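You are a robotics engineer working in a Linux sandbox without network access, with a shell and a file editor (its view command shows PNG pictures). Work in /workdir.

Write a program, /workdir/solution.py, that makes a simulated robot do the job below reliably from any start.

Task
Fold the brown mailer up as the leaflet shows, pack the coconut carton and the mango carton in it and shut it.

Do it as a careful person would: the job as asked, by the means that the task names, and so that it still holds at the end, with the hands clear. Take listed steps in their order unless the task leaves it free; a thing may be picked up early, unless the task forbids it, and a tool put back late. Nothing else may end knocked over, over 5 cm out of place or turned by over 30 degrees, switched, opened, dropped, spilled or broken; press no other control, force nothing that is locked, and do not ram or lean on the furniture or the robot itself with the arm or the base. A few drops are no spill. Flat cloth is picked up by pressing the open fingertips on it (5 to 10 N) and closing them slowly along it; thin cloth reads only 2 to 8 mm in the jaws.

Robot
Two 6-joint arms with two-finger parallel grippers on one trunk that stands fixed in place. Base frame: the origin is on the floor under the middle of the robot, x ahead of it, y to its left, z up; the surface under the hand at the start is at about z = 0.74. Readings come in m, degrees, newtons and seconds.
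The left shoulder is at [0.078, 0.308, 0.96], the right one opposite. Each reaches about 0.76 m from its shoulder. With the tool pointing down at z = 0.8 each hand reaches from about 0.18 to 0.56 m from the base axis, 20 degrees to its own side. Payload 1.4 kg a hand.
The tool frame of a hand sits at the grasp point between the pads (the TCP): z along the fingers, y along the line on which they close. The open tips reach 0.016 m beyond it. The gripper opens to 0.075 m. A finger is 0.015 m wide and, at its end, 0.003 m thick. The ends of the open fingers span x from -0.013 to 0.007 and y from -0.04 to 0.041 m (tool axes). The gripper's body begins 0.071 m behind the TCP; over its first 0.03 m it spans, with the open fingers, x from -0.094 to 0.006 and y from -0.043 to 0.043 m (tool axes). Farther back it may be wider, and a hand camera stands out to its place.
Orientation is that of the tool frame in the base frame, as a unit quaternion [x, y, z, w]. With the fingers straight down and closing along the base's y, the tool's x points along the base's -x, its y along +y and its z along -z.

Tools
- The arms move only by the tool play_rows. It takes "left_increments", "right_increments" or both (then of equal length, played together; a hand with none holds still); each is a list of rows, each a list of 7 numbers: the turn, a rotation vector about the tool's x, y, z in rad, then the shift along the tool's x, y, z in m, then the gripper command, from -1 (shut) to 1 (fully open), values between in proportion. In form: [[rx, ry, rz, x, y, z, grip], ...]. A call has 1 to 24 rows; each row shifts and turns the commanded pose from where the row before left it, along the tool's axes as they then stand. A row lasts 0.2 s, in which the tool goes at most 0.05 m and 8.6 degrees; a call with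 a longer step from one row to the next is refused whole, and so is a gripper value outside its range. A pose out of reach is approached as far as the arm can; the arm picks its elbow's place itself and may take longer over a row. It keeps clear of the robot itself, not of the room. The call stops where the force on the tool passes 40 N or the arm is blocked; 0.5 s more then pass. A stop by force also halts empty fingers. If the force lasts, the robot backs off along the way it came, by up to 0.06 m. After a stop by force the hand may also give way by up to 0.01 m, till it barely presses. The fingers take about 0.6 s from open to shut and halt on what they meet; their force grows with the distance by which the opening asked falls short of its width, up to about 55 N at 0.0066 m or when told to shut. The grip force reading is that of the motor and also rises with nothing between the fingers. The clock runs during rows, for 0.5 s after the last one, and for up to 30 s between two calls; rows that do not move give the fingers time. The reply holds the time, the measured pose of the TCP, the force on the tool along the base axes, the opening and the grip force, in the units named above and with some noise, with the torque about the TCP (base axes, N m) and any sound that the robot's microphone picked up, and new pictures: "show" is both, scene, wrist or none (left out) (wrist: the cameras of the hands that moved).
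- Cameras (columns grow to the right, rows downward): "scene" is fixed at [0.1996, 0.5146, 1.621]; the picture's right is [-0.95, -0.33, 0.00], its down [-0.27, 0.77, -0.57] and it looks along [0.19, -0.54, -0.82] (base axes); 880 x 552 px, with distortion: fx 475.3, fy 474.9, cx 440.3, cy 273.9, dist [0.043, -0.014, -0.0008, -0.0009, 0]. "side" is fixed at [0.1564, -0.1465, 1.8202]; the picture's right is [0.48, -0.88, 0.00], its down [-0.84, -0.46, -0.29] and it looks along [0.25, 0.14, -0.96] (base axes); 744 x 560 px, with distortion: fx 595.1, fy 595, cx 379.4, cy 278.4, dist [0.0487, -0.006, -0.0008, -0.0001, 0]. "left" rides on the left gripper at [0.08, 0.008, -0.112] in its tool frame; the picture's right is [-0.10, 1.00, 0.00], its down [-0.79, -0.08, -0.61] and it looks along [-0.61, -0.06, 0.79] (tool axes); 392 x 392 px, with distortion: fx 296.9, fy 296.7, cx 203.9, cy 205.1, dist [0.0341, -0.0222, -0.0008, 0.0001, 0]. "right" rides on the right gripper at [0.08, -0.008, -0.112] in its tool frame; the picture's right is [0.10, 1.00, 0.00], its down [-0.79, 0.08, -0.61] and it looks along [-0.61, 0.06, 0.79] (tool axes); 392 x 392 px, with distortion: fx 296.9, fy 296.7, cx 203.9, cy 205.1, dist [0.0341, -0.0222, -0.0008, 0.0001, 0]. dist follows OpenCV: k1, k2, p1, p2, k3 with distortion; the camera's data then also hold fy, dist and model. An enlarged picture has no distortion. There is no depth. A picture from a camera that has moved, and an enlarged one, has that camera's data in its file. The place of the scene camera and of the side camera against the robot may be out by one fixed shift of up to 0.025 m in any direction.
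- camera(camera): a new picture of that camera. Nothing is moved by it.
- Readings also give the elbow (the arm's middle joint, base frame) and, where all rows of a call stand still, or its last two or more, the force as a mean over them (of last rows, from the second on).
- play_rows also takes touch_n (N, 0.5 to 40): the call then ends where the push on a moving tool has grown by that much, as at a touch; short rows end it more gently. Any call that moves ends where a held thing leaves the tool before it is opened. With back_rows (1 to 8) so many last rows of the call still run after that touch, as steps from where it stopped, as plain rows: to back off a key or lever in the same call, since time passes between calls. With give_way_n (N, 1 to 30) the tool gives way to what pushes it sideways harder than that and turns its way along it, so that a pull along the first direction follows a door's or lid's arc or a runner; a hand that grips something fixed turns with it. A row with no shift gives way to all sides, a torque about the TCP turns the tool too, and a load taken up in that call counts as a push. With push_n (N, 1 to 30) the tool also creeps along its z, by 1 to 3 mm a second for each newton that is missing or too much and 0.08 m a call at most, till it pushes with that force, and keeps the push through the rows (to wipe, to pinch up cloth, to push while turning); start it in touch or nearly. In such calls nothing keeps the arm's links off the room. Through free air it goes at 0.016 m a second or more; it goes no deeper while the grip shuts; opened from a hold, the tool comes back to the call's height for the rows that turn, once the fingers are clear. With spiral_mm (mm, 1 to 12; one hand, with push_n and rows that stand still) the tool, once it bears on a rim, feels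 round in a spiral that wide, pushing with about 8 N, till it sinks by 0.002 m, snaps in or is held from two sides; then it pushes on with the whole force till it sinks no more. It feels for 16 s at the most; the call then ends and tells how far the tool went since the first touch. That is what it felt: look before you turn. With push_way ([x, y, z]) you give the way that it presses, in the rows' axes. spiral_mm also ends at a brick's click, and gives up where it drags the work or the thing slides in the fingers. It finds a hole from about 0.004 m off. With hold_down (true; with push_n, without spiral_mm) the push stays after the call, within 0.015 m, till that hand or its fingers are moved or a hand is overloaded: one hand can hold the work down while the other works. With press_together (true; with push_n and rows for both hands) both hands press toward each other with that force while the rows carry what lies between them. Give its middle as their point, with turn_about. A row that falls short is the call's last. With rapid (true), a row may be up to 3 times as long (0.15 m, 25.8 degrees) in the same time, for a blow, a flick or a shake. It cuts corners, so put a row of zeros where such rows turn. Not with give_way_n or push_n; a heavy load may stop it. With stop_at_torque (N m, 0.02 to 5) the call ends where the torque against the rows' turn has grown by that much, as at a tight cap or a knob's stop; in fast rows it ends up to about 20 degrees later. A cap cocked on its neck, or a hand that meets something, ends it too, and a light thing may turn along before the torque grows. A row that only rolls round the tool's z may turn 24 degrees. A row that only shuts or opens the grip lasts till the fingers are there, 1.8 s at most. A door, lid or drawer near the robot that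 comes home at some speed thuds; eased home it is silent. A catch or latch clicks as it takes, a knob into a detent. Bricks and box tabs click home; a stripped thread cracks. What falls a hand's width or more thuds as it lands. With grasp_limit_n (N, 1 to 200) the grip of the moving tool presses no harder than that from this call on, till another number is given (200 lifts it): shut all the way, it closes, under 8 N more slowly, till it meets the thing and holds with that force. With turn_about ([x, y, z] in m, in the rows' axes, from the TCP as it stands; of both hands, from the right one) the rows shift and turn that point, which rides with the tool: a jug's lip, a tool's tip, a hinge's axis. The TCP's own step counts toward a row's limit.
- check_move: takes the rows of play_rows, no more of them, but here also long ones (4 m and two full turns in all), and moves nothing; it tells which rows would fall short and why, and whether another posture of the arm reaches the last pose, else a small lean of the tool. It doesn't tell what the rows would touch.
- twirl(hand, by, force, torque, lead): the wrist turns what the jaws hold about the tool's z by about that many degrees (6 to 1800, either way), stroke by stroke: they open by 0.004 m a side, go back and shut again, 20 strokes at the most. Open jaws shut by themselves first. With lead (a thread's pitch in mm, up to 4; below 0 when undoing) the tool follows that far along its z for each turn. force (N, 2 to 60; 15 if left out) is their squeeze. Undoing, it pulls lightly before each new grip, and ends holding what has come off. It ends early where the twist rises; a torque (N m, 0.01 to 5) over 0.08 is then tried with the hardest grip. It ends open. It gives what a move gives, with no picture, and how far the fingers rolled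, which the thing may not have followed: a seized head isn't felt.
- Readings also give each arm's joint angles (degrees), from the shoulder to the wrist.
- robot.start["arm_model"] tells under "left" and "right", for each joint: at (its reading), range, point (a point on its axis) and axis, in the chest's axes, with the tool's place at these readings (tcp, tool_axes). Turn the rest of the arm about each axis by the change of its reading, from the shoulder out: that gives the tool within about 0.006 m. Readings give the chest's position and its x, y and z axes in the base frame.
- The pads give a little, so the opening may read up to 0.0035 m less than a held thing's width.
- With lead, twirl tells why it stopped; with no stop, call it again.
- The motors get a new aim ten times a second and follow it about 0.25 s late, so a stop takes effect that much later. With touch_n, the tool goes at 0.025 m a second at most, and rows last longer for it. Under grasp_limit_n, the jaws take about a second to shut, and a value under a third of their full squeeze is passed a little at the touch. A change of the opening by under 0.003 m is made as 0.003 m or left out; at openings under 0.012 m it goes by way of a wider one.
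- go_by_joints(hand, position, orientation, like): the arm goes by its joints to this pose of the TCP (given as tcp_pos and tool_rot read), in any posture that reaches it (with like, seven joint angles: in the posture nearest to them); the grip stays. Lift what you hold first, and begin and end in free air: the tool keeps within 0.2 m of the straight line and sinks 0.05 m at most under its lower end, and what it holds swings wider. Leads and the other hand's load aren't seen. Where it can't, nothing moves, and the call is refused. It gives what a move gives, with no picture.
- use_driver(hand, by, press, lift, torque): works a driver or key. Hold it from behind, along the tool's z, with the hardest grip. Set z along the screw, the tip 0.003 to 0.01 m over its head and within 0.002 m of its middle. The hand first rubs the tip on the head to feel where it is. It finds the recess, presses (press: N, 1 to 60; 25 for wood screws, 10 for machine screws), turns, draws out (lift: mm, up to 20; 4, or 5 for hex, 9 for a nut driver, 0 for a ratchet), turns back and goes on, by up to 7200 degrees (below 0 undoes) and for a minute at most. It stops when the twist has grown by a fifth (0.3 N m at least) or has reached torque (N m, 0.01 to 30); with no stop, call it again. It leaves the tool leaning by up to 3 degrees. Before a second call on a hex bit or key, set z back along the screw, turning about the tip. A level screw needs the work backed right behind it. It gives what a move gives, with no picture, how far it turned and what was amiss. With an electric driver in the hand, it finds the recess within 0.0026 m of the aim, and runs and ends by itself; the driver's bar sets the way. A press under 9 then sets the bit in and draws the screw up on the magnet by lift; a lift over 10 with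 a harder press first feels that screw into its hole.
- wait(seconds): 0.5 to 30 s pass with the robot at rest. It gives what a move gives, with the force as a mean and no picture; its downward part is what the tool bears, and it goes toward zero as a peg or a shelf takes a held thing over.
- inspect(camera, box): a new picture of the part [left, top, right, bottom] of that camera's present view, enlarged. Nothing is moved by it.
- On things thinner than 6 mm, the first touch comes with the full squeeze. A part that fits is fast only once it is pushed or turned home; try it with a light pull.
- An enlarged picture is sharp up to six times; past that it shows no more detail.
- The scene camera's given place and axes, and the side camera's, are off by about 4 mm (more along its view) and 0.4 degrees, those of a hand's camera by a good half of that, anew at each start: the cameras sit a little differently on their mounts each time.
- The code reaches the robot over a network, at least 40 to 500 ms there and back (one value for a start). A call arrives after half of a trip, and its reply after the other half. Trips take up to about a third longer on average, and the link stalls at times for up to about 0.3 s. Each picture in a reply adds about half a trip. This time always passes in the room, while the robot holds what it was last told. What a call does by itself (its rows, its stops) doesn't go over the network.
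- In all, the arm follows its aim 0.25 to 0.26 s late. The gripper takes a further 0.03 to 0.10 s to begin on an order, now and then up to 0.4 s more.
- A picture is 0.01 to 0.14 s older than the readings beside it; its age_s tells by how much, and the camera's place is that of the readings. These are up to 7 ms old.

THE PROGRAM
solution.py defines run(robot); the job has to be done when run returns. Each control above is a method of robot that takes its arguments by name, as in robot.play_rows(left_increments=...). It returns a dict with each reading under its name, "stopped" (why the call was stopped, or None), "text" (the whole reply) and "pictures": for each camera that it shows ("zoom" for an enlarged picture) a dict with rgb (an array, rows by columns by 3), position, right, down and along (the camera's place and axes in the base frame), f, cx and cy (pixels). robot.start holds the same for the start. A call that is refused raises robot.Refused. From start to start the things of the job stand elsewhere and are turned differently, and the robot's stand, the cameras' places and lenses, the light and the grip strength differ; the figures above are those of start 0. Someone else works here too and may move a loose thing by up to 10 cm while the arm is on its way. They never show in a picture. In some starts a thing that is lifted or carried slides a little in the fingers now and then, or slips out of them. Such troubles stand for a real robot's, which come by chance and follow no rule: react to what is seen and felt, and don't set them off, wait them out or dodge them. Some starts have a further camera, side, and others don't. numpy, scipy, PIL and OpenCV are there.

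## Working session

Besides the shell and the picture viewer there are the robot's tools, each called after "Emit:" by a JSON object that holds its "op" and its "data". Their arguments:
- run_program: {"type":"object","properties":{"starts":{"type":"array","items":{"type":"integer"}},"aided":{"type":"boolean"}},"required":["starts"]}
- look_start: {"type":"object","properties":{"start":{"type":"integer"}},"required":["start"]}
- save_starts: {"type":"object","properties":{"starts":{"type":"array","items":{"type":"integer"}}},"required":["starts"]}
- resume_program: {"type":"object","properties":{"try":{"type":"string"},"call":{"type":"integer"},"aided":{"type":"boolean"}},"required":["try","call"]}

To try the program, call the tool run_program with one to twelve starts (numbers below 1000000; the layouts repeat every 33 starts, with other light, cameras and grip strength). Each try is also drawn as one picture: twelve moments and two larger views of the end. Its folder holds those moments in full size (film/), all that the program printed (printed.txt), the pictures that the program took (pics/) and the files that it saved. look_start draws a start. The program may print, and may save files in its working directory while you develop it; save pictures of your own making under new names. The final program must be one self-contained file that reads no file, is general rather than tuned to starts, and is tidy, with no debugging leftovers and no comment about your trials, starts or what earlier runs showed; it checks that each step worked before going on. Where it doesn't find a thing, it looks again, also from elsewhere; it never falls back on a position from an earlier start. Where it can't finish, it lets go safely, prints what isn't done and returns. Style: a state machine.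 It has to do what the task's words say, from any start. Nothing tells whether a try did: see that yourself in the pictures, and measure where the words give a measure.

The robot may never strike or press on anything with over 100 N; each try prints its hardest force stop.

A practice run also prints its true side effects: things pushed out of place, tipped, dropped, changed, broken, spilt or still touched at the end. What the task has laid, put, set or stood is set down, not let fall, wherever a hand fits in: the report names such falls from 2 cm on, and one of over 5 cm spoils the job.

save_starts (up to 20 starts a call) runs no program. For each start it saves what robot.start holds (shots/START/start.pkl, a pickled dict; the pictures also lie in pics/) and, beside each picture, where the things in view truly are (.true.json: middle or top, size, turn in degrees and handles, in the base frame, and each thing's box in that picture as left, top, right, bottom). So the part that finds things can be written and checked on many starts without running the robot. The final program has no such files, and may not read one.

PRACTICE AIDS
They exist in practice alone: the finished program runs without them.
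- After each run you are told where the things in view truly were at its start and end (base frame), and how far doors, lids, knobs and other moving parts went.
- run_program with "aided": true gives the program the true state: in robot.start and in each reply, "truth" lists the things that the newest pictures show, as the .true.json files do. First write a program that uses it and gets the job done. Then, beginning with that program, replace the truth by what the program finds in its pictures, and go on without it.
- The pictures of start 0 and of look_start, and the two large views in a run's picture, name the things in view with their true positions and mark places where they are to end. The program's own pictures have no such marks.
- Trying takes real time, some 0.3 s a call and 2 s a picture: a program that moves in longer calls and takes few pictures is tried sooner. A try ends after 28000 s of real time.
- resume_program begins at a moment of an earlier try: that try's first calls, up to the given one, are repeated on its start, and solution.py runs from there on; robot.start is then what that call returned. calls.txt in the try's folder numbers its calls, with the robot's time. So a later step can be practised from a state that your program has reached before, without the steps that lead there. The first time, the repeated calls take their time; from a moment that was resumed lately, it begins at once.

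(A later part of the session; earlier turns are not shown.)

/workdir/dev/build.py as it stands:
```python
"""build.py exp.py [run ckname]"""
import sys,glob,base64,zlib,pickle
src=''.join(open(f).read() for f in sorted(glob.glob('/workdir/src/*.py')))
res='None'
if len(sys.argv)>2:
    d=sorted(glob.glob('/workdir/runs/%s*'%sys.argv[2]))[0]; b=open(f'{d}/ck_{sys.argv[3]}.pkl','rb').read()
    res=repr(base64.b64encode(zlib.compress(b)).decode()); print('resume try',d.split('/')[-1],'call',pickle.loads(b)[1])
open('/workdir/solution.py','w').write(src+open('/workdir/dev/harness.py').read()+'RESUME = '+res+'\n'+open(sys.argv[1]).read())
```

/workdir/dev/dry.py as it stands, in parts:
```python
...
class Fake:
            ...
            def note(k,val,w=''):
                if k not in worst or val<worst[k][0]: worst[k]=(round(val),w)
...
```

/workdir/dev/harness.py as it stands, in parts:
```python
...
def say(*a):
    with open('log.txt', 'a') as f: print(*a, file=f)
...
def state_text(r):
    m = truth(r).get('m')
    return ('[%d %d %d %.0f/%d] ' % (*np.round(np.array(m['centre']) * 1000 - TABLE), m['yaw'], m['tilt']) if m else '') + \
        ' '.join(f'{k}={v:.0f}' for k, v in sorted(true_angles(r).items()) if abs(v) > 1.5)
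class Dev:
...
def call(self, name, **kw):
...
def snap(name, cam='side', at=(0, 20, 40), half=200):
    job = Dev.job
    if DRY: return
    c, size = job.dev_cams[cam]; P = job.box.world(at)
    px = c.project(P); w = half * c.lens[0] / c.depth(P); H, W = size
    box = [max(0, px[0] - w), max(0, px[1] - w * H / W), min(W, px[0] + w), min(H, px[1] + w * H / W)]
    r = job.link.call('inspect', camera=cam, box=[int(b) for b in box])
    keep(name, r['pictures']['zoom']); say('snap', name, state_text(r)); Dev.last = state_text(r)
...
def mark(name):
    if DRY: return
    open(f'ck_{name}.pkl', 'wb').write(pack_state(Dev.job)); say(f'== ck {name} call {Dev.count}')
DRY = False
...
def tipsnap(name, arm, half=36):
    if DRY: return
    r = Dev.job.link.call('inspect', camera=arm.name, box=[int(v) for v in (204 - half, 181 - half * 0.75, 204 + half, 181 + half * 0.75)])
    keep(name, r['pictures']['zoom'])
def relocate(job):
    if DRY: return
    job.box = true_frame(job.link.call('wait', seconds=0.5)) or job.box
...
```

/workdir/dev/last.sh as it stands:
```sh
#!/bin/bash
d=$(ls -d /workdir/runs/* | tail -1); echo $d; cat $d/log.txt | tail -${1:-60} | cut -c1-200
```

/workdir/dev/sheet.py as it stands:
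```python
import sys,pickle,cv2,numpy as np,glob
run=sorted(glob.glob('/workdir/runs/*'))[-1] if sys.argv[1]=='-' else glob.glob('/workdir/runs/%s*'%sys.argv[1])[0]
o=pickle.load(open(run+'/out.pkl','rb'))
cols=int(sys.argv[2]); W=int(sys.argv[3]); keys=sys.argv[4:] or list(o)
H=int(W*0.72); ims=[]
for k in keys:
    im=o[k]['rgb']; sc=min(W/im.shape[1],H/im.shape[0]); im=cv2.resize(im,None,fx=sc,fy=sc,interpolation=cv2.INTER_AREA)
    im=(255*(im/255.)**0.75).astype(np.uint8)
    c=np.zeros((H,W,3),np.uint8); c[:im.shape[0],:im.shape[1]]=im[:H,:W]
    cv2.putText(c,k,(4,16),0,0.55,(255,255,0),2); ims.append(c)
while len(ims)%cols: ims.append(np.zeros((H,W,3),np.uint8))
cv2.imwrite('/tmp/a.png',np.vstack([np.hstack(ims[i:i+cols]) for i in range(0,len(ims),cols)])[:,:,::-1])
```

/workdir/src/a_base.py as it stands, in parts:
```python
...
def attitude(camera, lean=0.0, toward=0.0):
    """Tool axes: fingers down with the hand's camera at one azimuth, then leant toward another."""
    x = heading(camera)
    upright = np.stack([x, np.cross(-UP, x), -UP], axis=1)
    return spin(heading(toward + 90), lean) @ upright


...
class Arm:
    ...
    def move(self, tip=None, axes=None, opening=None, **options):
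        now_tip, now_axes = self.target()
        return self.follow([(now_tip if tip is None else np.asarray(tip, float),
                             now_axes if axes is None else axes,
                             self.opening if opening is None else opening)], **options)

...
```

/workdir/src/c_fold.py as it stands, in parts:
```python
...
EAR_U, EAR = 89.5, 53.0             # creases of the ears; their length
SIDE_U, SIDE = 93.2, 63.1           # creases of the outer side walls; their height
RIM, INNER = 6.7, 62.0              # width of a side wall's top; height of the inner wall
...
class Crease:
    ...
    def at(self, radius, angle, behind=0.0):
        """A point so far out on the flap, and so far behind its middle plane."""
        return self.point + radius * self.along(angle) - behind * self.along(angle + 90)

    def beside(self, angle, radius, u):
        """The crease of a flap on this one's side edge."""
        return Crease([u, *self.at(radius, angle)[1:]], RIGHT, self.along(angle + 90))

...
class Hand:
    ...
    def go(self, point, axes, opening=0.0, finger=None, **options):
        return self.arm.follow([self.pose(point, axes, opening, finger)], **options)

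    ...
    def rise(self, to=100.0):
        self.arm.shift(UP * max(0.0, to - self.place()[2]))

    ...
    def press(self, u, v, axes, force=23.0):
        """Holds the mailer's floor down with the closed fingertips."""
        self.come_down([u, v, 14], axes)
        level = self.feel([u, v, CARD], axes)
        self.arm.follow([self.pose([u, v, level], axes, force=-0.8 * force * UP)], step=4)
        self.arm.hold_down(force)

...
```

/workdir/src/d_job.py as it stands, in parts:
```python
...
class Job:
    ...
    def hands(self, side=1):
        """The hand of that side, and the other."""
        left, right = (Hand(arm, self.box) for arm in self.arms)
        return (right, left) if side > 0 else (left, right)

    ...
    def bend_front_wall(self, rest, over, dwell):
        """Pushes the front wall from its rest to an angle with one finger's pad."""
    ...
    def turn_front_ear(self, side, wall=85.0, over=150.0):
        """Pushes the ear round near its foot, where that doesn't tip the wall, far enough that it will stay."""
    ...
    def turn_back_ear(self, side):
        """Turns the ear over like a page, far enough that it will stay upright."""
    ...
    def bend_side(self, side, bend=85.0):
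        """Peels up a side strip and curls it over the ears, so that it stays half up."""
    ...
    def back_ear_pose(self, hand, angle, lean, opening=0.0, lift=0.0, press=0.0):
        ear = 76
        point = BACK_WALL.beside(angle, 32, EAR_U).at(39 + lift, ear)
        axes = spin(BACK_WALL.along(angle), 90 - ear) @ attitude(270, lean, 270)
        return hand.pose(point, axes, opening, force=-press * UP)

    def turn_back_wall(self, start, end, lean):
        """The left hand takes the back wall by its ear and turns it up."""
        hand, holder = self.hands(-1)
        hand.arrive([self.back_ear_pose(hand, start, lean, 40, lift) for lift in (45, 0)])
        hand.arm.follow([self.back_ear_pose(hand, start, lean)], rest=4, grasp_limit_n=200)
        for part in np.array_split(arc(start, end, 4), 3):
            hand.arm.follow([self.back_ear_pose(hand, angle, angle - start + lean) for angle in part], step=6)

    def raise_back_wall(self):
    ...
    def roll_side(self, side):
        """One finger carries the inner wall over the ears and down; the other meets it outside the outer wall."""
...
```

View /tmp/a.png

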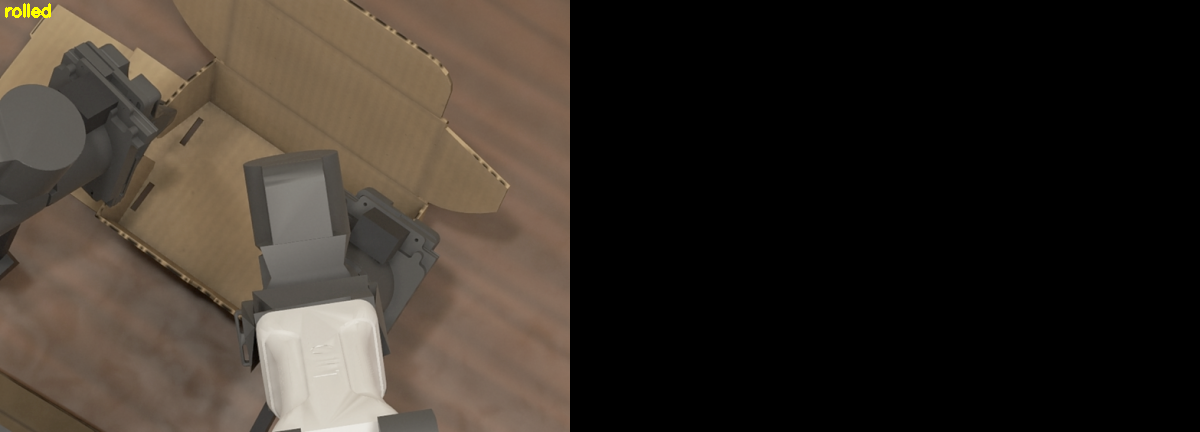

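```bash
cd /workdir; for r in 034 036 038; do sed -n '/^def experiment/,$p' runs/${r}*/solution.py; done; cut -c1-200 runs/036*/log.txt | tail -22
```

```text
def experiment(job):
    Dev.all = True
    job.flatten_front_ear(15)
    mark('flat')
    rest = 14
    for dwell in (2, 10, 30):
        job.bend_front_wall(rest, 133, dwell)
        rest = true_angles(job.link.readings)['front']
        for k in range(2): say(state_text(job.link.call('wait', seconds=10)))
    snap('front'); mark('front')
def experiment(job):
    Dev.all = False
    relocate(job)
    hand, holder = job.hands(1)
    hand.go([130, -80, 120], attitude(0, 24, 0), 32)
    holder.rise(60)
    holder.press(55, 28, attitude(270, 10, 0))
    job.bend_front_wall(80, 140, 8)
    relocate(job); mark('wall'); Dev.all = True
    job.turn_front_ear(1, angle(job, 'front', 85))
    relocate(job); mark('fe')
    job.turn_back_ear(1)
    snap('ears'); mark('be')
def experiment(job):
    Dev.all = False
    relocate(job)
    hand, holder = job.hands(1)
    hand.go([130, -80, 120], attitude(300, 10, 0), 32)
    holder.rise(60)
    holder.press(55, 28, attitude(270, 10, 0))
    relocate(job); mark('wall'); Dev.all = True
    job.turn_front_ear(1, 85)
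    relocate(job); mark('fe'); Dev.all = False
    job.turn_back_ear(1)
    snap('ears'); mark('be')
#208 476s r tip 148 82 114 |e 13 -4 13 |F -1 -3 -1 |g 32 |O -3 3 23  [397 -12 1 -81/0] feL=-10 front=86
#209 477s r tip 143 83 56 |e 11 -4 12 |F 0 1 -1 |g 32 |O -4 3 23  
#210 479s r tip 133 86 23 |e 1 -0 2 |F 0 1 -0 |g 32 |O -3 3 23  
#211 480s r tip 133 88 22 |e 1 2 1 |F -0 -4 0 |g 32 |O -3 3 22  
#212 481s r tip 131 86 20 |e -1 -1 -1 |F -1 4 -0 |g 32 |O -4 4 23  
#213 482s r tip 134 87 22 |e 2 1 1 |F 0 -1 -1 |g 32 |O -4 4 23  
#214 484s r tip 133 87 17 |e 1 0 24 |F -0 -1 -1 |g 32 |O -3 3 23 STOP  
#215 490s r tip 96 90 52 |e 3 3 6 |F 1 -4 1 |g 32 |O -4 2 23  
#216 491s r tip 96 90 52 |e 3 3 6 |F 2 -3 0 |g 32 |O -4 3 23  
#217 493s r tip 144 85 31 |e 3 -2 -1 |F -1 3 -0 |g 32 |O -5 3 24  
#218 495s r tip 139 85 25 |e 1 -2 2 |F -1 -4 1 |g 32 |O -4 3 23  
#219 496s r tip 136 87 24 |e -2 0 1 |F -1 -4 1 |g 32 |O -3 3 23  
#220 498s r tip 139 86 21 |e 1 -1 -2 |F 0 5 -2 |g 32 |O -4 2 24  
#221 499s r tip 137 86 25 |e -1 -0 2 |F -1 -3 0 |g 32 |O -3 4 23  
#222 500s r tip 139 87 25 |e 1 1 2 |F 0 -4 1 |g 32 |O -4 2 23  
#223 502s r tip 137 87 12 |e -0 1 11 |F -1 -1 1 |g 31 |O -4 2 24 STOP  
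#224 505s r tip 104 88 40 |e 2 2 -1 |F 1 1 -1 |g 32 |O -4 3 23  
#225 509s r tip 33 90 28 |e 1 6 6 |F 2 -4 1 |g 32 |O -4 3 23  
#227 518s r tip 88 89 50 |e 5 2 1 |F -1 4 -1 |g 32 |O -6 3 23  
#228 520s r tip 87 93 87 |e 4 7 3 |F -0 -0 -1 |g 32 |O -5 2 23  
snap ears [397 -12 1 -81/0] feL=-10 front=86
== ck be call 229
```

```bash
cd /workdir; python - <<'E'
p='src/d_job.py'; s=open(p).read()
s=s.replace("BACK_WALL.beside(angle, 32, EAR_U).at(39 + lift, ear)","BACK_WALL.beside(angle, 40, EAR_U).at(31 + lift, ear)").replace("for lift in (45, 0)]","for lift in (50, 0)]")
open(p,'w').write(s)
s=open('dev/harness.py').read()
s=s.replace("box=[int(v) for v in (204 - half, 181 - half * 0.75, 204 + half, 181 + half * 0.75)]","box=[int(np.clip(v, 0, 392)) for v in (204 - half, 181 - half * 0.75, 204 + half, 181 + half * 0.75)]")
s+='''def note(job, label=''):
    if not DRY: say(label, state_text(job.link.call('wait', seconds=0.5)))
'''
open('dev/harness.py','w').write(s)
E
cat > /tmp/e.py <<'E'
def experiment(job):
    Dev.quiet = True
    relocate(job)
    hand, holder = job.hands(1)
    hand.go([130, -80, 120], attitude(0, 24, 0), 32)
    holder.rise(60)
    holder.press(55, 28, attitude(270, 10, 0))
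    job.bend_front_wall(10, 147, 8)
    relocate(job); note(job, 'wall'); mark('wall')
    job.turn_front_ear(1, 87); relocate(job); note(job, 'fe')
    job.turn_back_ear(1); relocate(job); note(job, 'be'); mark('be')
    Dev.quiet = False
    job.bend_side(1)
    relocate(job); mark('strip')
    hand, holder = job.hands(1)
    Dev.quiet = True
    holder.rise(100); holder.go([150, -20, 130], attitude(270))
    hand.go([50, -28, 150], attitude(270, 16, 270))
    hand.press(50, -28, attitude(270, 16, 270)); relocate(job)
    job.turn_front_ear(-1, 85); note(job, 'fe')
    job.turn_back_ear(-1); relocate(job); note(job, 'be'); mark('ears')
    hand, holder = job.hands(1)
    holder.go([130, 80, 100], attitude(270))
    Dev.quiet = False
    job.raise_back_wall(); relocate(job); note(job, 'back'); mark('back')
    job.roll_side(1); mark('rolled')
    hand, holder = job.hands(1)
    tipsnap('r', hand.arm, 190)
    for gap in (10, 13, 18, 30):
        hand.go([SIDE_U - RIM / 2, -14, 20], attitude(270, 28, 270), gap, rest=3)
    hand.go([SIDE_U - RIM / 2, -50, 110], attitude(270, 28, 270), 30)
    snap('free'); tipsnap('r2', hand.arm, 190)
E
python dev/build.py /tmp/e.py 034 flat
```

```text
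resume try 034_start32 call 142
```

Emit:
{"op": "resume_program", "data": {"try": "034_start32", "call": 142, "aided": true}}

```text
start 32: the program ran to its end; ended at 609 s after 163 calls; force stops 0; side effects: none; picture: runs/042_start32/film.png
truly, at the start (base frame, m): brown mailer middle [0.347, -0.007, 0.741], turned -97.0 degrees; coconut carton middle [0.411, 0.362, 0.75], turned -127.0 degrees; brown mailer inside top [0.351, -0.007, 0.743], turned -97.0 degrees; mango carton middle [0.432, -0.413, 0.75], turned 156.0 degrees; brown mailer left inner wall middle [0.369, 0.186, 0.741], turned to 0.0 degrees (shut 90.0, open 0.0); brown mailer left wall top middle [0.365, 0.152, 0.741], turned to 0.0 degrees (shut 90.0, open 0.0); brown mailer right inner wall middle [0.325, -0.2, 0.741], turned to 0.0 degrees (shut 90.0, open 0.0); brown mailer right wall top middle [0.329, -0.166, 0.741], turned to 0.0 degrees (shut 90.0, open 0.0); brown mailer left outer wall middle [0.361, 0.117, 0.741], turned to -0.0 degrees (shut 90.0, open 0.0); brown mailer right outer wall middle [0.333, -0.131, 0.741], turned to -0.0 degrees (shut 90.0, open 0.0); brown mailer right back ear middle [0.42, -0.131, 0.741], turned to 0.0 degrees (shut 90.0, open 0.0); brown mailer left front ear middle [0.274, 0.117, 0.741], turned to -0.0 degrees (shut 90.0, open 0.0); brown mailer left back ear middle [0.446, 0.097, 0.741], turned to 0.0 degrees (shut 90.0, open 0.0); brown mailer right front ear middle [0.248, -0.111, 0.741], turned to -0.0 degrees (shut 90.0, open 0.0); brown mailer right lid wing middle [0.509, -0.131, 0.741], turned to 0.0 degrees (shut 90.0, open 0.0); brown mailer back wall middle [0.435, -0.017, 0.741], turned to -0.0 degrees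 (shut 90.0, open 0.0)
truly, at the end (base frame, m): brown mailer middle [0.388, -0.007, 0.742], turned -88.0 degrees; coconut carton middle [0.411, 0.362, 0.75], turned -127.0 degrees; brown mailer inside top [0.392, -0.007, 0.743], turned -88.0 degrees; mango carton middle [0.432, -0.413, 0.75], turned 156.0 degrees; brown mailer left outer wall middle [0.385, 0.118, 0.742], turned to 0.0 degrees (shut 90.0, open 0.0); brown mailer left wall top middle [0.384, 0.153, 0.742], turned to -0.1 degrees (shut 90.0, open 0.0); brown mailer left front ear middle [0.304, 0.106, 0.759], turned to -1.5 degrees (shut 90.0, open 0.0); brown mailer left back ear middle [0.473, 0.083, 0.766], turned to 95.3 degrees (shut 90.0, open 0.0); brown mailer right front ear middle [0.325, -0.104, 0.779], turned to 76.3 degrees (shut 90.0, open 0.0); brown mailer left inner wall middle [0.383, 0.187, 0.742], turned to 0.0 degrees (shut 90.0, open 0.0); brown mailer front wall middle [0.307, -0.009, 0.76], turned to 37.0 degrees (shut 90.0, open 0.0); brown mailer right outer wall middle [0.392, -0.132, 0.742], turned to 0.1 degrees (shut 90.0, open 0.0); brown mailer back wall middle [0.476, -0.004, 0.742], turned to -0.0 degrees (shut 90.0, open 0.0); brown mailer right wall top middle [0.393, -0.167, 0.742], turned to -1.2 degrees (shut 90.0, open 0.0); brown mailer right inner wall middle [0.394, -0.198, 0.754], turned to 25.6 degrees (shut 90.0, open 0.0); brown mailer right back ear middle [0.477, -0.096, 0.767], turned to 87.3 degrees (shut 90.0, open 0.0)
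truly, parts that move: brown mailer left inner wall turns from 90 (shut) to 0 (open) degrees: 0 at the start, 0 to 0.1 on the way, 0 at the end; brown mailer left wall top turns from 90 (shut) to 0 (open) degrees: 0 at the start, -0.1 to 0 on the way, -0.1 at the end; brown mailer right inner wall turns from 90 (shut) to 0 (open) degrees: 0 at the start, 0 to 25.7 on the way, 25.6 at the end; brown mailer right wall top turns from 90 (shut) to 0 (open) degrees: 0 at the start, -1.2 to 14.8 on the way, -1.2 at the end; brown mailer left outer wall turns from 90 (shut) to 0 (open) degrees: -0 at the start, -0 to -0 on the way, 0 at the end; brown mailer right outer wall turns from 90 (shut) to 0 (open) degrees: -0 at the start, -0 to 0.1 on the way, 0.1 at the end; brown mailer right back ear turns from 90 (shut) to 0 (open) degrees: 0 at the start, 0 to 149.7 on the way, 87.3 at the end; brown mailer left front ear turns from 90 (shut) to 0 (open) degrees: -0 at the start, -1.9 to -0 on the way, -1.5 at the end
```

```bash
cd /workdir; dev/last.sh 70 ; python dev/sheet.py - 3 420
```

```text
/workdir/runs/042_start32
wall [387 -6 1 -87/0] feR=9 front=60
== ck wall call 163
fe [387 -6 1 -87/0] feR=76 front=48
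be [387 -6 1 -87/0] beR=87 front=48
== ck be call 196
#197 397s r tip 211 -11 98 |e -2 -6 -3 |F -0 2 0 |g 32 |O -1 0 25  [387 -6 1 -87/0] feR=76 front=48
#198 398s r tip 213 -11 44 |e -2 -6 -0 |F 1 0 1 |g 32 |O 1 0 24  
#199 400s r tip 213 -5 16 |e -2 0 1 |F 1 -1 1 |g 32 |O -0 -1 23  [387 -6 1 -87/0] beR=87 feR=76 front=48
#202 405s r tip 215 -6 3 |e -1 -1 5 |F 1 -1 15 |g 32 |O -1 1 23  
#203 411s r tip 195 -6 40 |e 27 -1 -7 |F 8 0 2 |g 33 |O -0 -0 24  [387 -6 1 -87/0] beR=87 feR=76 front=48 inR=20 topR=15
#204 413s r tip 192 -6 44 |e 24 -1 -3 |F 8 0 2 |g 33 |O -0 0 23  [387 -6 1 -87/0] beR=87 feR=76 front=48 inR=24 topR=15
#205 415s r tip 134 -13 84 |e 5 -2 -5 |F -1 1 -1 |g 32 |O -1 1 25  [387 -6 1 -87/0] beR=87 feR=76 front=48 inR=26
#206 418s r tip 87 -13 102 |e 5 4 -3 |F 1 -2 0 |g 32 |O -0 1 24  
#207 420s r tip 53 -11 100 |e 6 7 -0 |F 1 -2 1 |g 32 |O -1 0 23  [387 -6 1 -87/0] beR=87 feR=76 front=48
#208 421s r tip 47 -13 83 |e 6 6 -1 |F -0 1 1 |g 32 |O -0 1 24  
#210 431s r tip 147 -12 87 |e 5 1 -6 |F -1 -1 1 |g 32 |O -1 0 23  [387 -6 1 -87/0] beR=87 feR=76 front=48 inR=26
#211 432s r tip 148 -4 143 |e 6 9 -3 |F -0 1 -1 |g 32 |O -1 -0 25  [387 -6 1 -87/0] feR=76 front=48 inR=26
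== ck strip call 212
fe [387 -5 1 -87/0] beR=87 feR=76 front=37 inR=26
be [388 -7 1 -88/0] beL=95 beR=87 feR=76 front=37 inR=26
== ck ears call 261
#263 534s l tip -106 99 76 |e 3 2 -4 |F -0 -4 0 |g 40 |O 0 -0 24  [388 -7 1 -88/0] beL=95 beR=87 feR=76 front=37 inR=26
#264 536s l tip -81 94 38 |e 16 -3 7 |F 4 0 6 |g 40 |O 1 0 24  [388 -7 1 -88/0] beL=126 beR=87 feR=76 front=37 inR=26
#266 538s l tip -85 94 38 |e 12 -3 6 |F 6 -3 10 |g 41 |O 1 -1 23  [388 -7 1 -88/0] beL=124 beR=87 feR=76 front=37 inR=26
#268 542s l tip -132 104 15 |e -35 8 -16 |F 0 4 -1 |g 0 |O 2 -0 24  [388 -7 1 -88/0] beL=95 beR=87 feR=76 front=37 inR=26
#269 544s l tip -133 87 27 |e -36 2 -16 |F -0 2 -0 |g 0 |O 2 1 25  
#270 546s l tip -134 71 39 |e -37 5 -11 |F 1 2 -1 |g 0 |O 2 -1 24  
#271 548s l tip -136 53 44 |e -39 3 -7 |F -1 1 1 |g 0 |O 2 0 24  
#273 557s l tip -132 91 39 |e -35 14 -8 |F -1 -2 2 |g 0 |O 1 -1 23  
#275 561s l tip -144 66 76 |e -35 10 -13 |F -2 -4 0 |g 40 |O 0 -0 24  
#276 563s l tip -98 75 44 |e -1 -3 -2 |F -0 -3 1 |g 40 |O 1 -0 25  [388 -7 1 -88/0] beL=112 beR=87 feR=76 front=37 inR=26
#277 564s l tip -101 80 45 |e -4 2 -1 |F -1 -4 0 |g 40 |O 2 0 24  [388 -7 1 -88/0] beL=108 beR=87 feR=76 front=37 inR=26
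#278 565s l tip -97 79 46 |e 0 0 0 |F 1 -1 -0 |g 40 |O 1 -0 25  [388 -7 1 -88/0] beL=110 beR=87 feR=76 front=37 inR=26
#279 567s l tip -97 78 47 |e 0 -0 1 |F -2 -4 0 |g 0 |O 0 -0 25  [388 -7 1 -88/0] beL=95 beR=87 feR=76 front=37 inR=26
#280 569s l tip -99 57 49 |e -2 -6 -2 |F 2 2 -1 |g 0 |O 2 -1 25  [388 -7 1 -88/0] beL=95 beR=87 feR=76 front=37
#281 571s l tip -101 36 45 |e -4 -8 -4 |F 1 2 -1 |g 0 |O 1 -0 24  [388 -7 1 -88/0] beL=95 beR=87 feR=76 front=37 inR=26
#282 573s l tip -101 23 40 |e -4 -5 -3 |F -0 1 1 |g 0 |O 0 -0 25  
#283 576s l tip -107 14 30 |e -4 -3 -0 |F -2 -2 0 |g 0 |O 0 -1 25  
#284 577s r tip 53 -34 135 |e -3 5 -1 |F 0 -0 -2 |g 0  [388 -7 2 -88/0] beL=95 beR=87 feR=76 front=37
back [388 -7 2 -88/0] beL=95 beR=87 feR=76 front=37
== ck back call 286
#287 582s r tip 206 -22 124 |e -4 -8 -6 |F -1 1 -0 |g 75  [388 -7 2 -88/0] beL=95 feR=76 front=37 inR=26
#288 583s r tip 202 -16 91 |e 1 -2 -1 |F 1 -0 1 |g 75  [388 -7 2 -88/0] beL=95 beR=87 feR=76 front=37 inR=26
#289 586s r tip 138 -11 106 |e 1 4 -1 |F 2 -2 -0 |g 75  
#290 588s r tip 95 -10 95 |e 2 5 3 |F 1 -1 0 |g 75  
#291 590s r tip 90 -13 78 |e 2 3 2 |F 1 -1 0 |g 75  
#292 591s r tip 87 -12 66 |e 2 5 4 |F 2 -1 0 |g 70  
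#293 593s r tip 77 -9 54 |e 1 6 6 |F 0 -1 2 |g 54  
#294 594s r tip 77 -8 43 |e 3 6 6 |F -0 -0 1 |g 44  
#297 599s r tip 92 -8 23 |e 2 6 6 |F 0 -1 1 |g 0  
== ck rolled call 297
#299 601s r tip 92 -8 26 |e 2 6 6 |F -1 -0 -2 |g 10  
#300 603s r tip 92 -8 26 |e 2 6 6 |F -2 1 -2 |g 13  
#301 604s r tip 92 -8 26 |e 2 6 6 |F -1 0 -1 |g 18  
#302 606s r tip 92 -8 26 |e 2 6 6 |F -1 1 -2 |g 30  
#303 608s r tip 88 -41 113 |e -2 9 3 |F 2 0 -1 |g 30  
snap free [388 -7 2 -88/0] beL=95 beR=87 feR=76 front=37 inR=26
```

View /tmp/a.png

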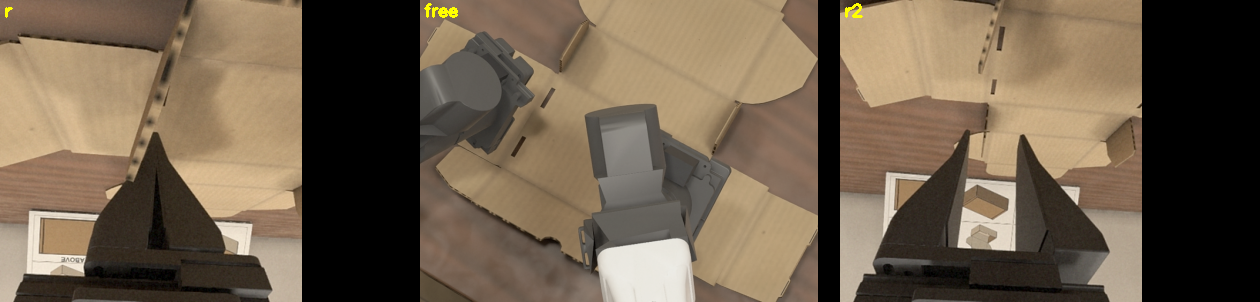

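```bash
cd /workdir; cut -c1-170 runs/042*/full.txt | head -22; echo; cut -c1-170 runs/034*/full.txt | sed -n '6,22p'; echo;  cut -c1-170 runs/036*/full.txt | sed -n '8,20p'
```

```text
#144 273s r tip 134 -78 117 |e 4 2 -3 |F -0 1 0 |g 33 |O -0 1 28  [378 -2 1 -93/0] feR=9 front=10
#145 275s l tip -51 30 60 |e 4 2 0 |F -0 0 -2 |g 0  [378 -2 1 -93/0] feR=9 front=10
#146 277s l tip -55 31 96 |e -0 3 1 |F 1 3 -1 |g 0  [378 -2 1 -93/0] feR=9 front=10
#147 279s l tip -55 27 15 |e 0 -1 1 |F 0 1 1 |g 0  [378 -2 1 -93/0] feR=9 front=10
#148 280s l tip -55 28 14 |e 0 0 -0 |F -0 -3 1 |g 0  [378 -2 1 -93/0] feR=9 front=10
#149 282s l tip -54 27 3 |e 1 -1 5 |F -1 3 14 |g 0  [378 -2 1 -93/0] feR=9 front=10
#150 284s l tip -56 28 2 |e 13 -6 11 |F -1 -2 16 |g 0  [378 -2 1 -93/0] feR=9 front=10
#151 286s l tip -56 27 1 |e 12 -7 10 |F 1 0 25 |g 0  [378 -2 1 -93/0] feR=9 front=10
#152 288s r tip 52 -101 85 |e 2 10 5 |F 3 -0 1 |g 33 |O -1 0 24  [378 -2 1 -93/0] feR=9 front=10
#153 290s r tip 50 -109 9 |e -0 2 5 |F 1 0 1 |g 33 |O -1 -0 24  [378 -2 1 -93/0] feR=9 front=10
#154 292s r tip 49 -111 7 |e -1 0 2 |F 0 -0 1 |g 33 |O -1 -1 24  [378 -2 1 -93/0] feR=9 front=10
#155 293s r tip 50 -110 5 |e 0 1 0 |F -1 -1 4 |g 33 |O -1 -1 23  [378 -2 1 -93/0] feR=9 front=9
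#156 297s r tip 57 -73 41 |e 12 -15 -11 |F -2 -1 -3 |g 33 |O -1 0 23  [383 -5 1 -89/0] feR=9 front=44
#157 300s r tip 54 -37 49 |e 4 -21 -13 |F 1 -6 0 |g 34 |O -1 1 25  [383 -5 1 -89/0] feR=9 front=80
#158 303s r tip 54 -23 24 |e 0 -31 -10 |F 1 -8 7 |g 34 |O -0 0 24  [383 -5 1 -89/0] feR=9 front=103
#160 316s r tip 47 -62 50 |e 1 -5 -6 |F -2 2 -1 |g 33 |O -0 0 24  [387 -6 1 -87/0] feR=9 front=60
#161 317s r tip 68 -61 96 |e -3 0 -9 |F -0 -0 -1 |g 33 |O -1 1 24  [387 -6 1 -87/0] feR=9 front=60
#164 325s r tip 119 -90 68 |e -5 -8 -11 |F -1 1 0 |g 0 |O -1 -0 24  [387 -6 1 -87/0] feR=9 front=60
#165 327s r tip 124 -79 8 |e -0 -3 -1 |F 1 0 1 |g 0 |O -0 0 24  [387 -6 1 -87/0] feR=14 front=60
#166 328s r tip 123 -73 10 |e -1 3 1 |F 0 -2 1 |g 0 |O -0 1 24  [387 -6 1 -87/0] feR=23 front=61
#167 330s r tip 124 -77 8 |e -0 -2 -1 |F -1 1 -0 |g 0 |O -1 -0 25  [387 -6 1 -87/0] feR=15 front=60
#168 332s r tip 126 -41 12 |e 1 -3 0 |F 1 -2 2 |g 0 |O -1 0 24  [387 -6 1 -87/0] feR=43 front=74

#143 272s r tip 52 -100 85 |e 2 10 5 |F -0 -0 1 |g 33  [378 -2 1 -93/0] feR=9 front=10
#144 274s r tip 52 -109 13 |e 2 1 4 |F 1 1 2 |g 33  [378 -2 1 -93/0] feR=9 front=10
#145 275s r tip 47 -109 10 |e -3 1 1 |F 2 -1 1 |g 33  [378 -2 1 -93/0] feR=9 front=10
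#146 277s r tip 52 -111 9 |e 2 -1 -0 |F -3 1 -1 |g 33  [378 -2 1 -93/0] feR=9 front=10
#147 278s r tip 50 -109 8 |e -0 1 -1 |F 1 -1 -0 |g 33  [378 -2 1 -93/0] feR=9 front=10
#148 282s r tip 48 -72 45 |e 11 -20 -13 |F -2 -4 -0 |g 34  [380 -3 1 -92/0] feR=9 front=49
#149 285s r tip 47 -31 56 |e 1 -14 -12 |F 2 -5 2 |g 33  [380 -3 1 -91/0] feR=9 front=95
#150 287s r tip 46 -17 43 |e -8 -20 -1 |F -1 -1 2 |g 33 STOP stopped in row 10 (left hand): the force on the tool passed its limit   [381 -3 1 -91/0] feR=2 front=118
#152 295s r tip 47 -65 54 |e 2 -0 1 |F -1 1 -1 |g 33  [390 -7 1 -86/0] feR=9 front=64
#153 296s r tip 67 -64 108 |e -4 5 5 |F 1 0 -2 |g 33  [390 -7 1 -86/0] feR=9 front=64
#156 319s r tip 48 -78 82 |e 2 -1 2 |F 2 -1 0 |g 33  [390 -7 1 -86/0] feR=9 front=64
#157 320s r tip 53 -89 48 |e 7 -12 -4 |F 3 -8 13 |g 32  [391 -6 1 -86/0] feR=9 front=50
#158 322s r tip 41 -64 53 |e -5 13 2 |F 0 -1 1 |g 33  [392 -6 1 -85/0] feR=9 front=50
#159 323s r tip 46 -75 53 |e -0 2 1 |F -1 1 -0 |g 33  [392 -6 1 -85/0] feR=9 front=50
#160 326s r tip 44 -18 70 |e -0 4 1 |F 1 -1 0 |g 33  [392 -6 1 -85/0] feR=9 front=50
#161 328s r tip 48 -3 62 |e -0 3 1 |F 1 -2 1 |g 33  [392 -6 1 -85/0] feR=9 front=50
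#162 330s r tip 54 5 45 |e 0 2 2 |F 1 -2 1 |g 33  [392 -6 1 -85/0] feR=9 front=50

#184 417s l tip -57 27 5 |e -2 -1 15 |F -0 -0 3 |g 0 STOP  [381 -3 1 -91/0] feR=8 front=80
#185 419s l tip -57 25 1 |e -2 -3 -4 |F -4 3 25 |g 0  [381 -3 1 -91/0] feR=8 front=80
#186 421s r tip 53 -57 82 |e 3 4 2 |F -0 0 2 |g 33 |O -3 3 26  [381 -3 1 -91/0] feR=8 front=80
#187 422s r tip 52 -63 54 |e 2 -2 -2 |F 1 1 2 |g 33 |O -5 3 24  [381 -3 1 -91/0] feR=8 front=80
#188 423s r tip 50 -60 57 |e -0 1 1 |F -1 1 -1 |g 33 |O -3 2 25  [381 -3 1 -91/0] feR=8 front=80
#189 426s r tip 46 -21 66 |e -0 -5 -2 |F 2 -2 2 |g 33 |O -5 1 25  [381 -4 2 -91/0] feR=8 front=109
#190 428s r tip 48 -5 57 |e -2 -3 0 |F -0 -3 2 |g 33 |O -4 1 23  [381 -4 1 -91/0] front=126
#191 430s r tip 48 7 43 |e -6 2 6 |F 3 -4 11 |g 33 |O -5 1 24  [381 -4 1 -91/0] feL=-15 feR=-16 front=143
#193 443s r tip 45 -60 56 |e -0 1 1 |F -1 2 -1 |g 33 |O -5 1 24  [381 -4 1 -91/0] feL=-10 feR=-3 front=86
#194 444s r tip 67 -61 104 |e -4 5 -1 |F -0 -0 -1 |g 33 |O -6 1 24  [381 -4 1 -91/0] feL=-10 feR=-3 front=86
#196 448s r tip 117 -106 76 |e -3 -5 -9 |F 1 -0 -0 |g 40 |O -5 0 24  [381 -4 1 -91/0] feL=-10 feR=-3 front=86
#197 450s r tip 116 -100 27 |e -4 1 3 |F 1 -0 2 |g 40 |O -4 1 23  [381 -4 1 -91/0] feL=-10 feR=-3 front=86
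#198 451s r tip 119 -101 23 |e -1 0 -1 |F -1 -1 1 |g 40 |O -4 1 24  [381 -4 1 -91/0] feL=-10 feR=-3 front=86
```

```bash
cd /workdir; cat > /tmp/p.py <<'E'
def experiment(job):
    import time; t=time.time(); say('t0', t)
    for k in range(6):
        for arm in job.arms: arm.move([300, -400 * arm.side, 200 + 80 * (k % 2)], attitude(180), step=10)
    say('moves', time.time()-t, job.link.readings['time_s']); t=time.time()
    for k in range(4): job.link.call('camera', camera='left')
    say('wrist', time.time()-t); t=time.time()
    for k in range(2): job.link.call('camera', camera='scene')
    say('scene', time.time()-t); t=time.time()
    for k in range(2): r = job.link.call('inspect', camera='scene', box=[300,150,520,330])
    say('zoom', time.time()-t, r['pictures']['zoom']['rgb'].shape); t=time.time()
    job.link.call('wait', seconds=20)
    say('wait', time.time()-t, time.time())
E
python dev/build.py /tmp/p.py
```

```text
(no output)
```

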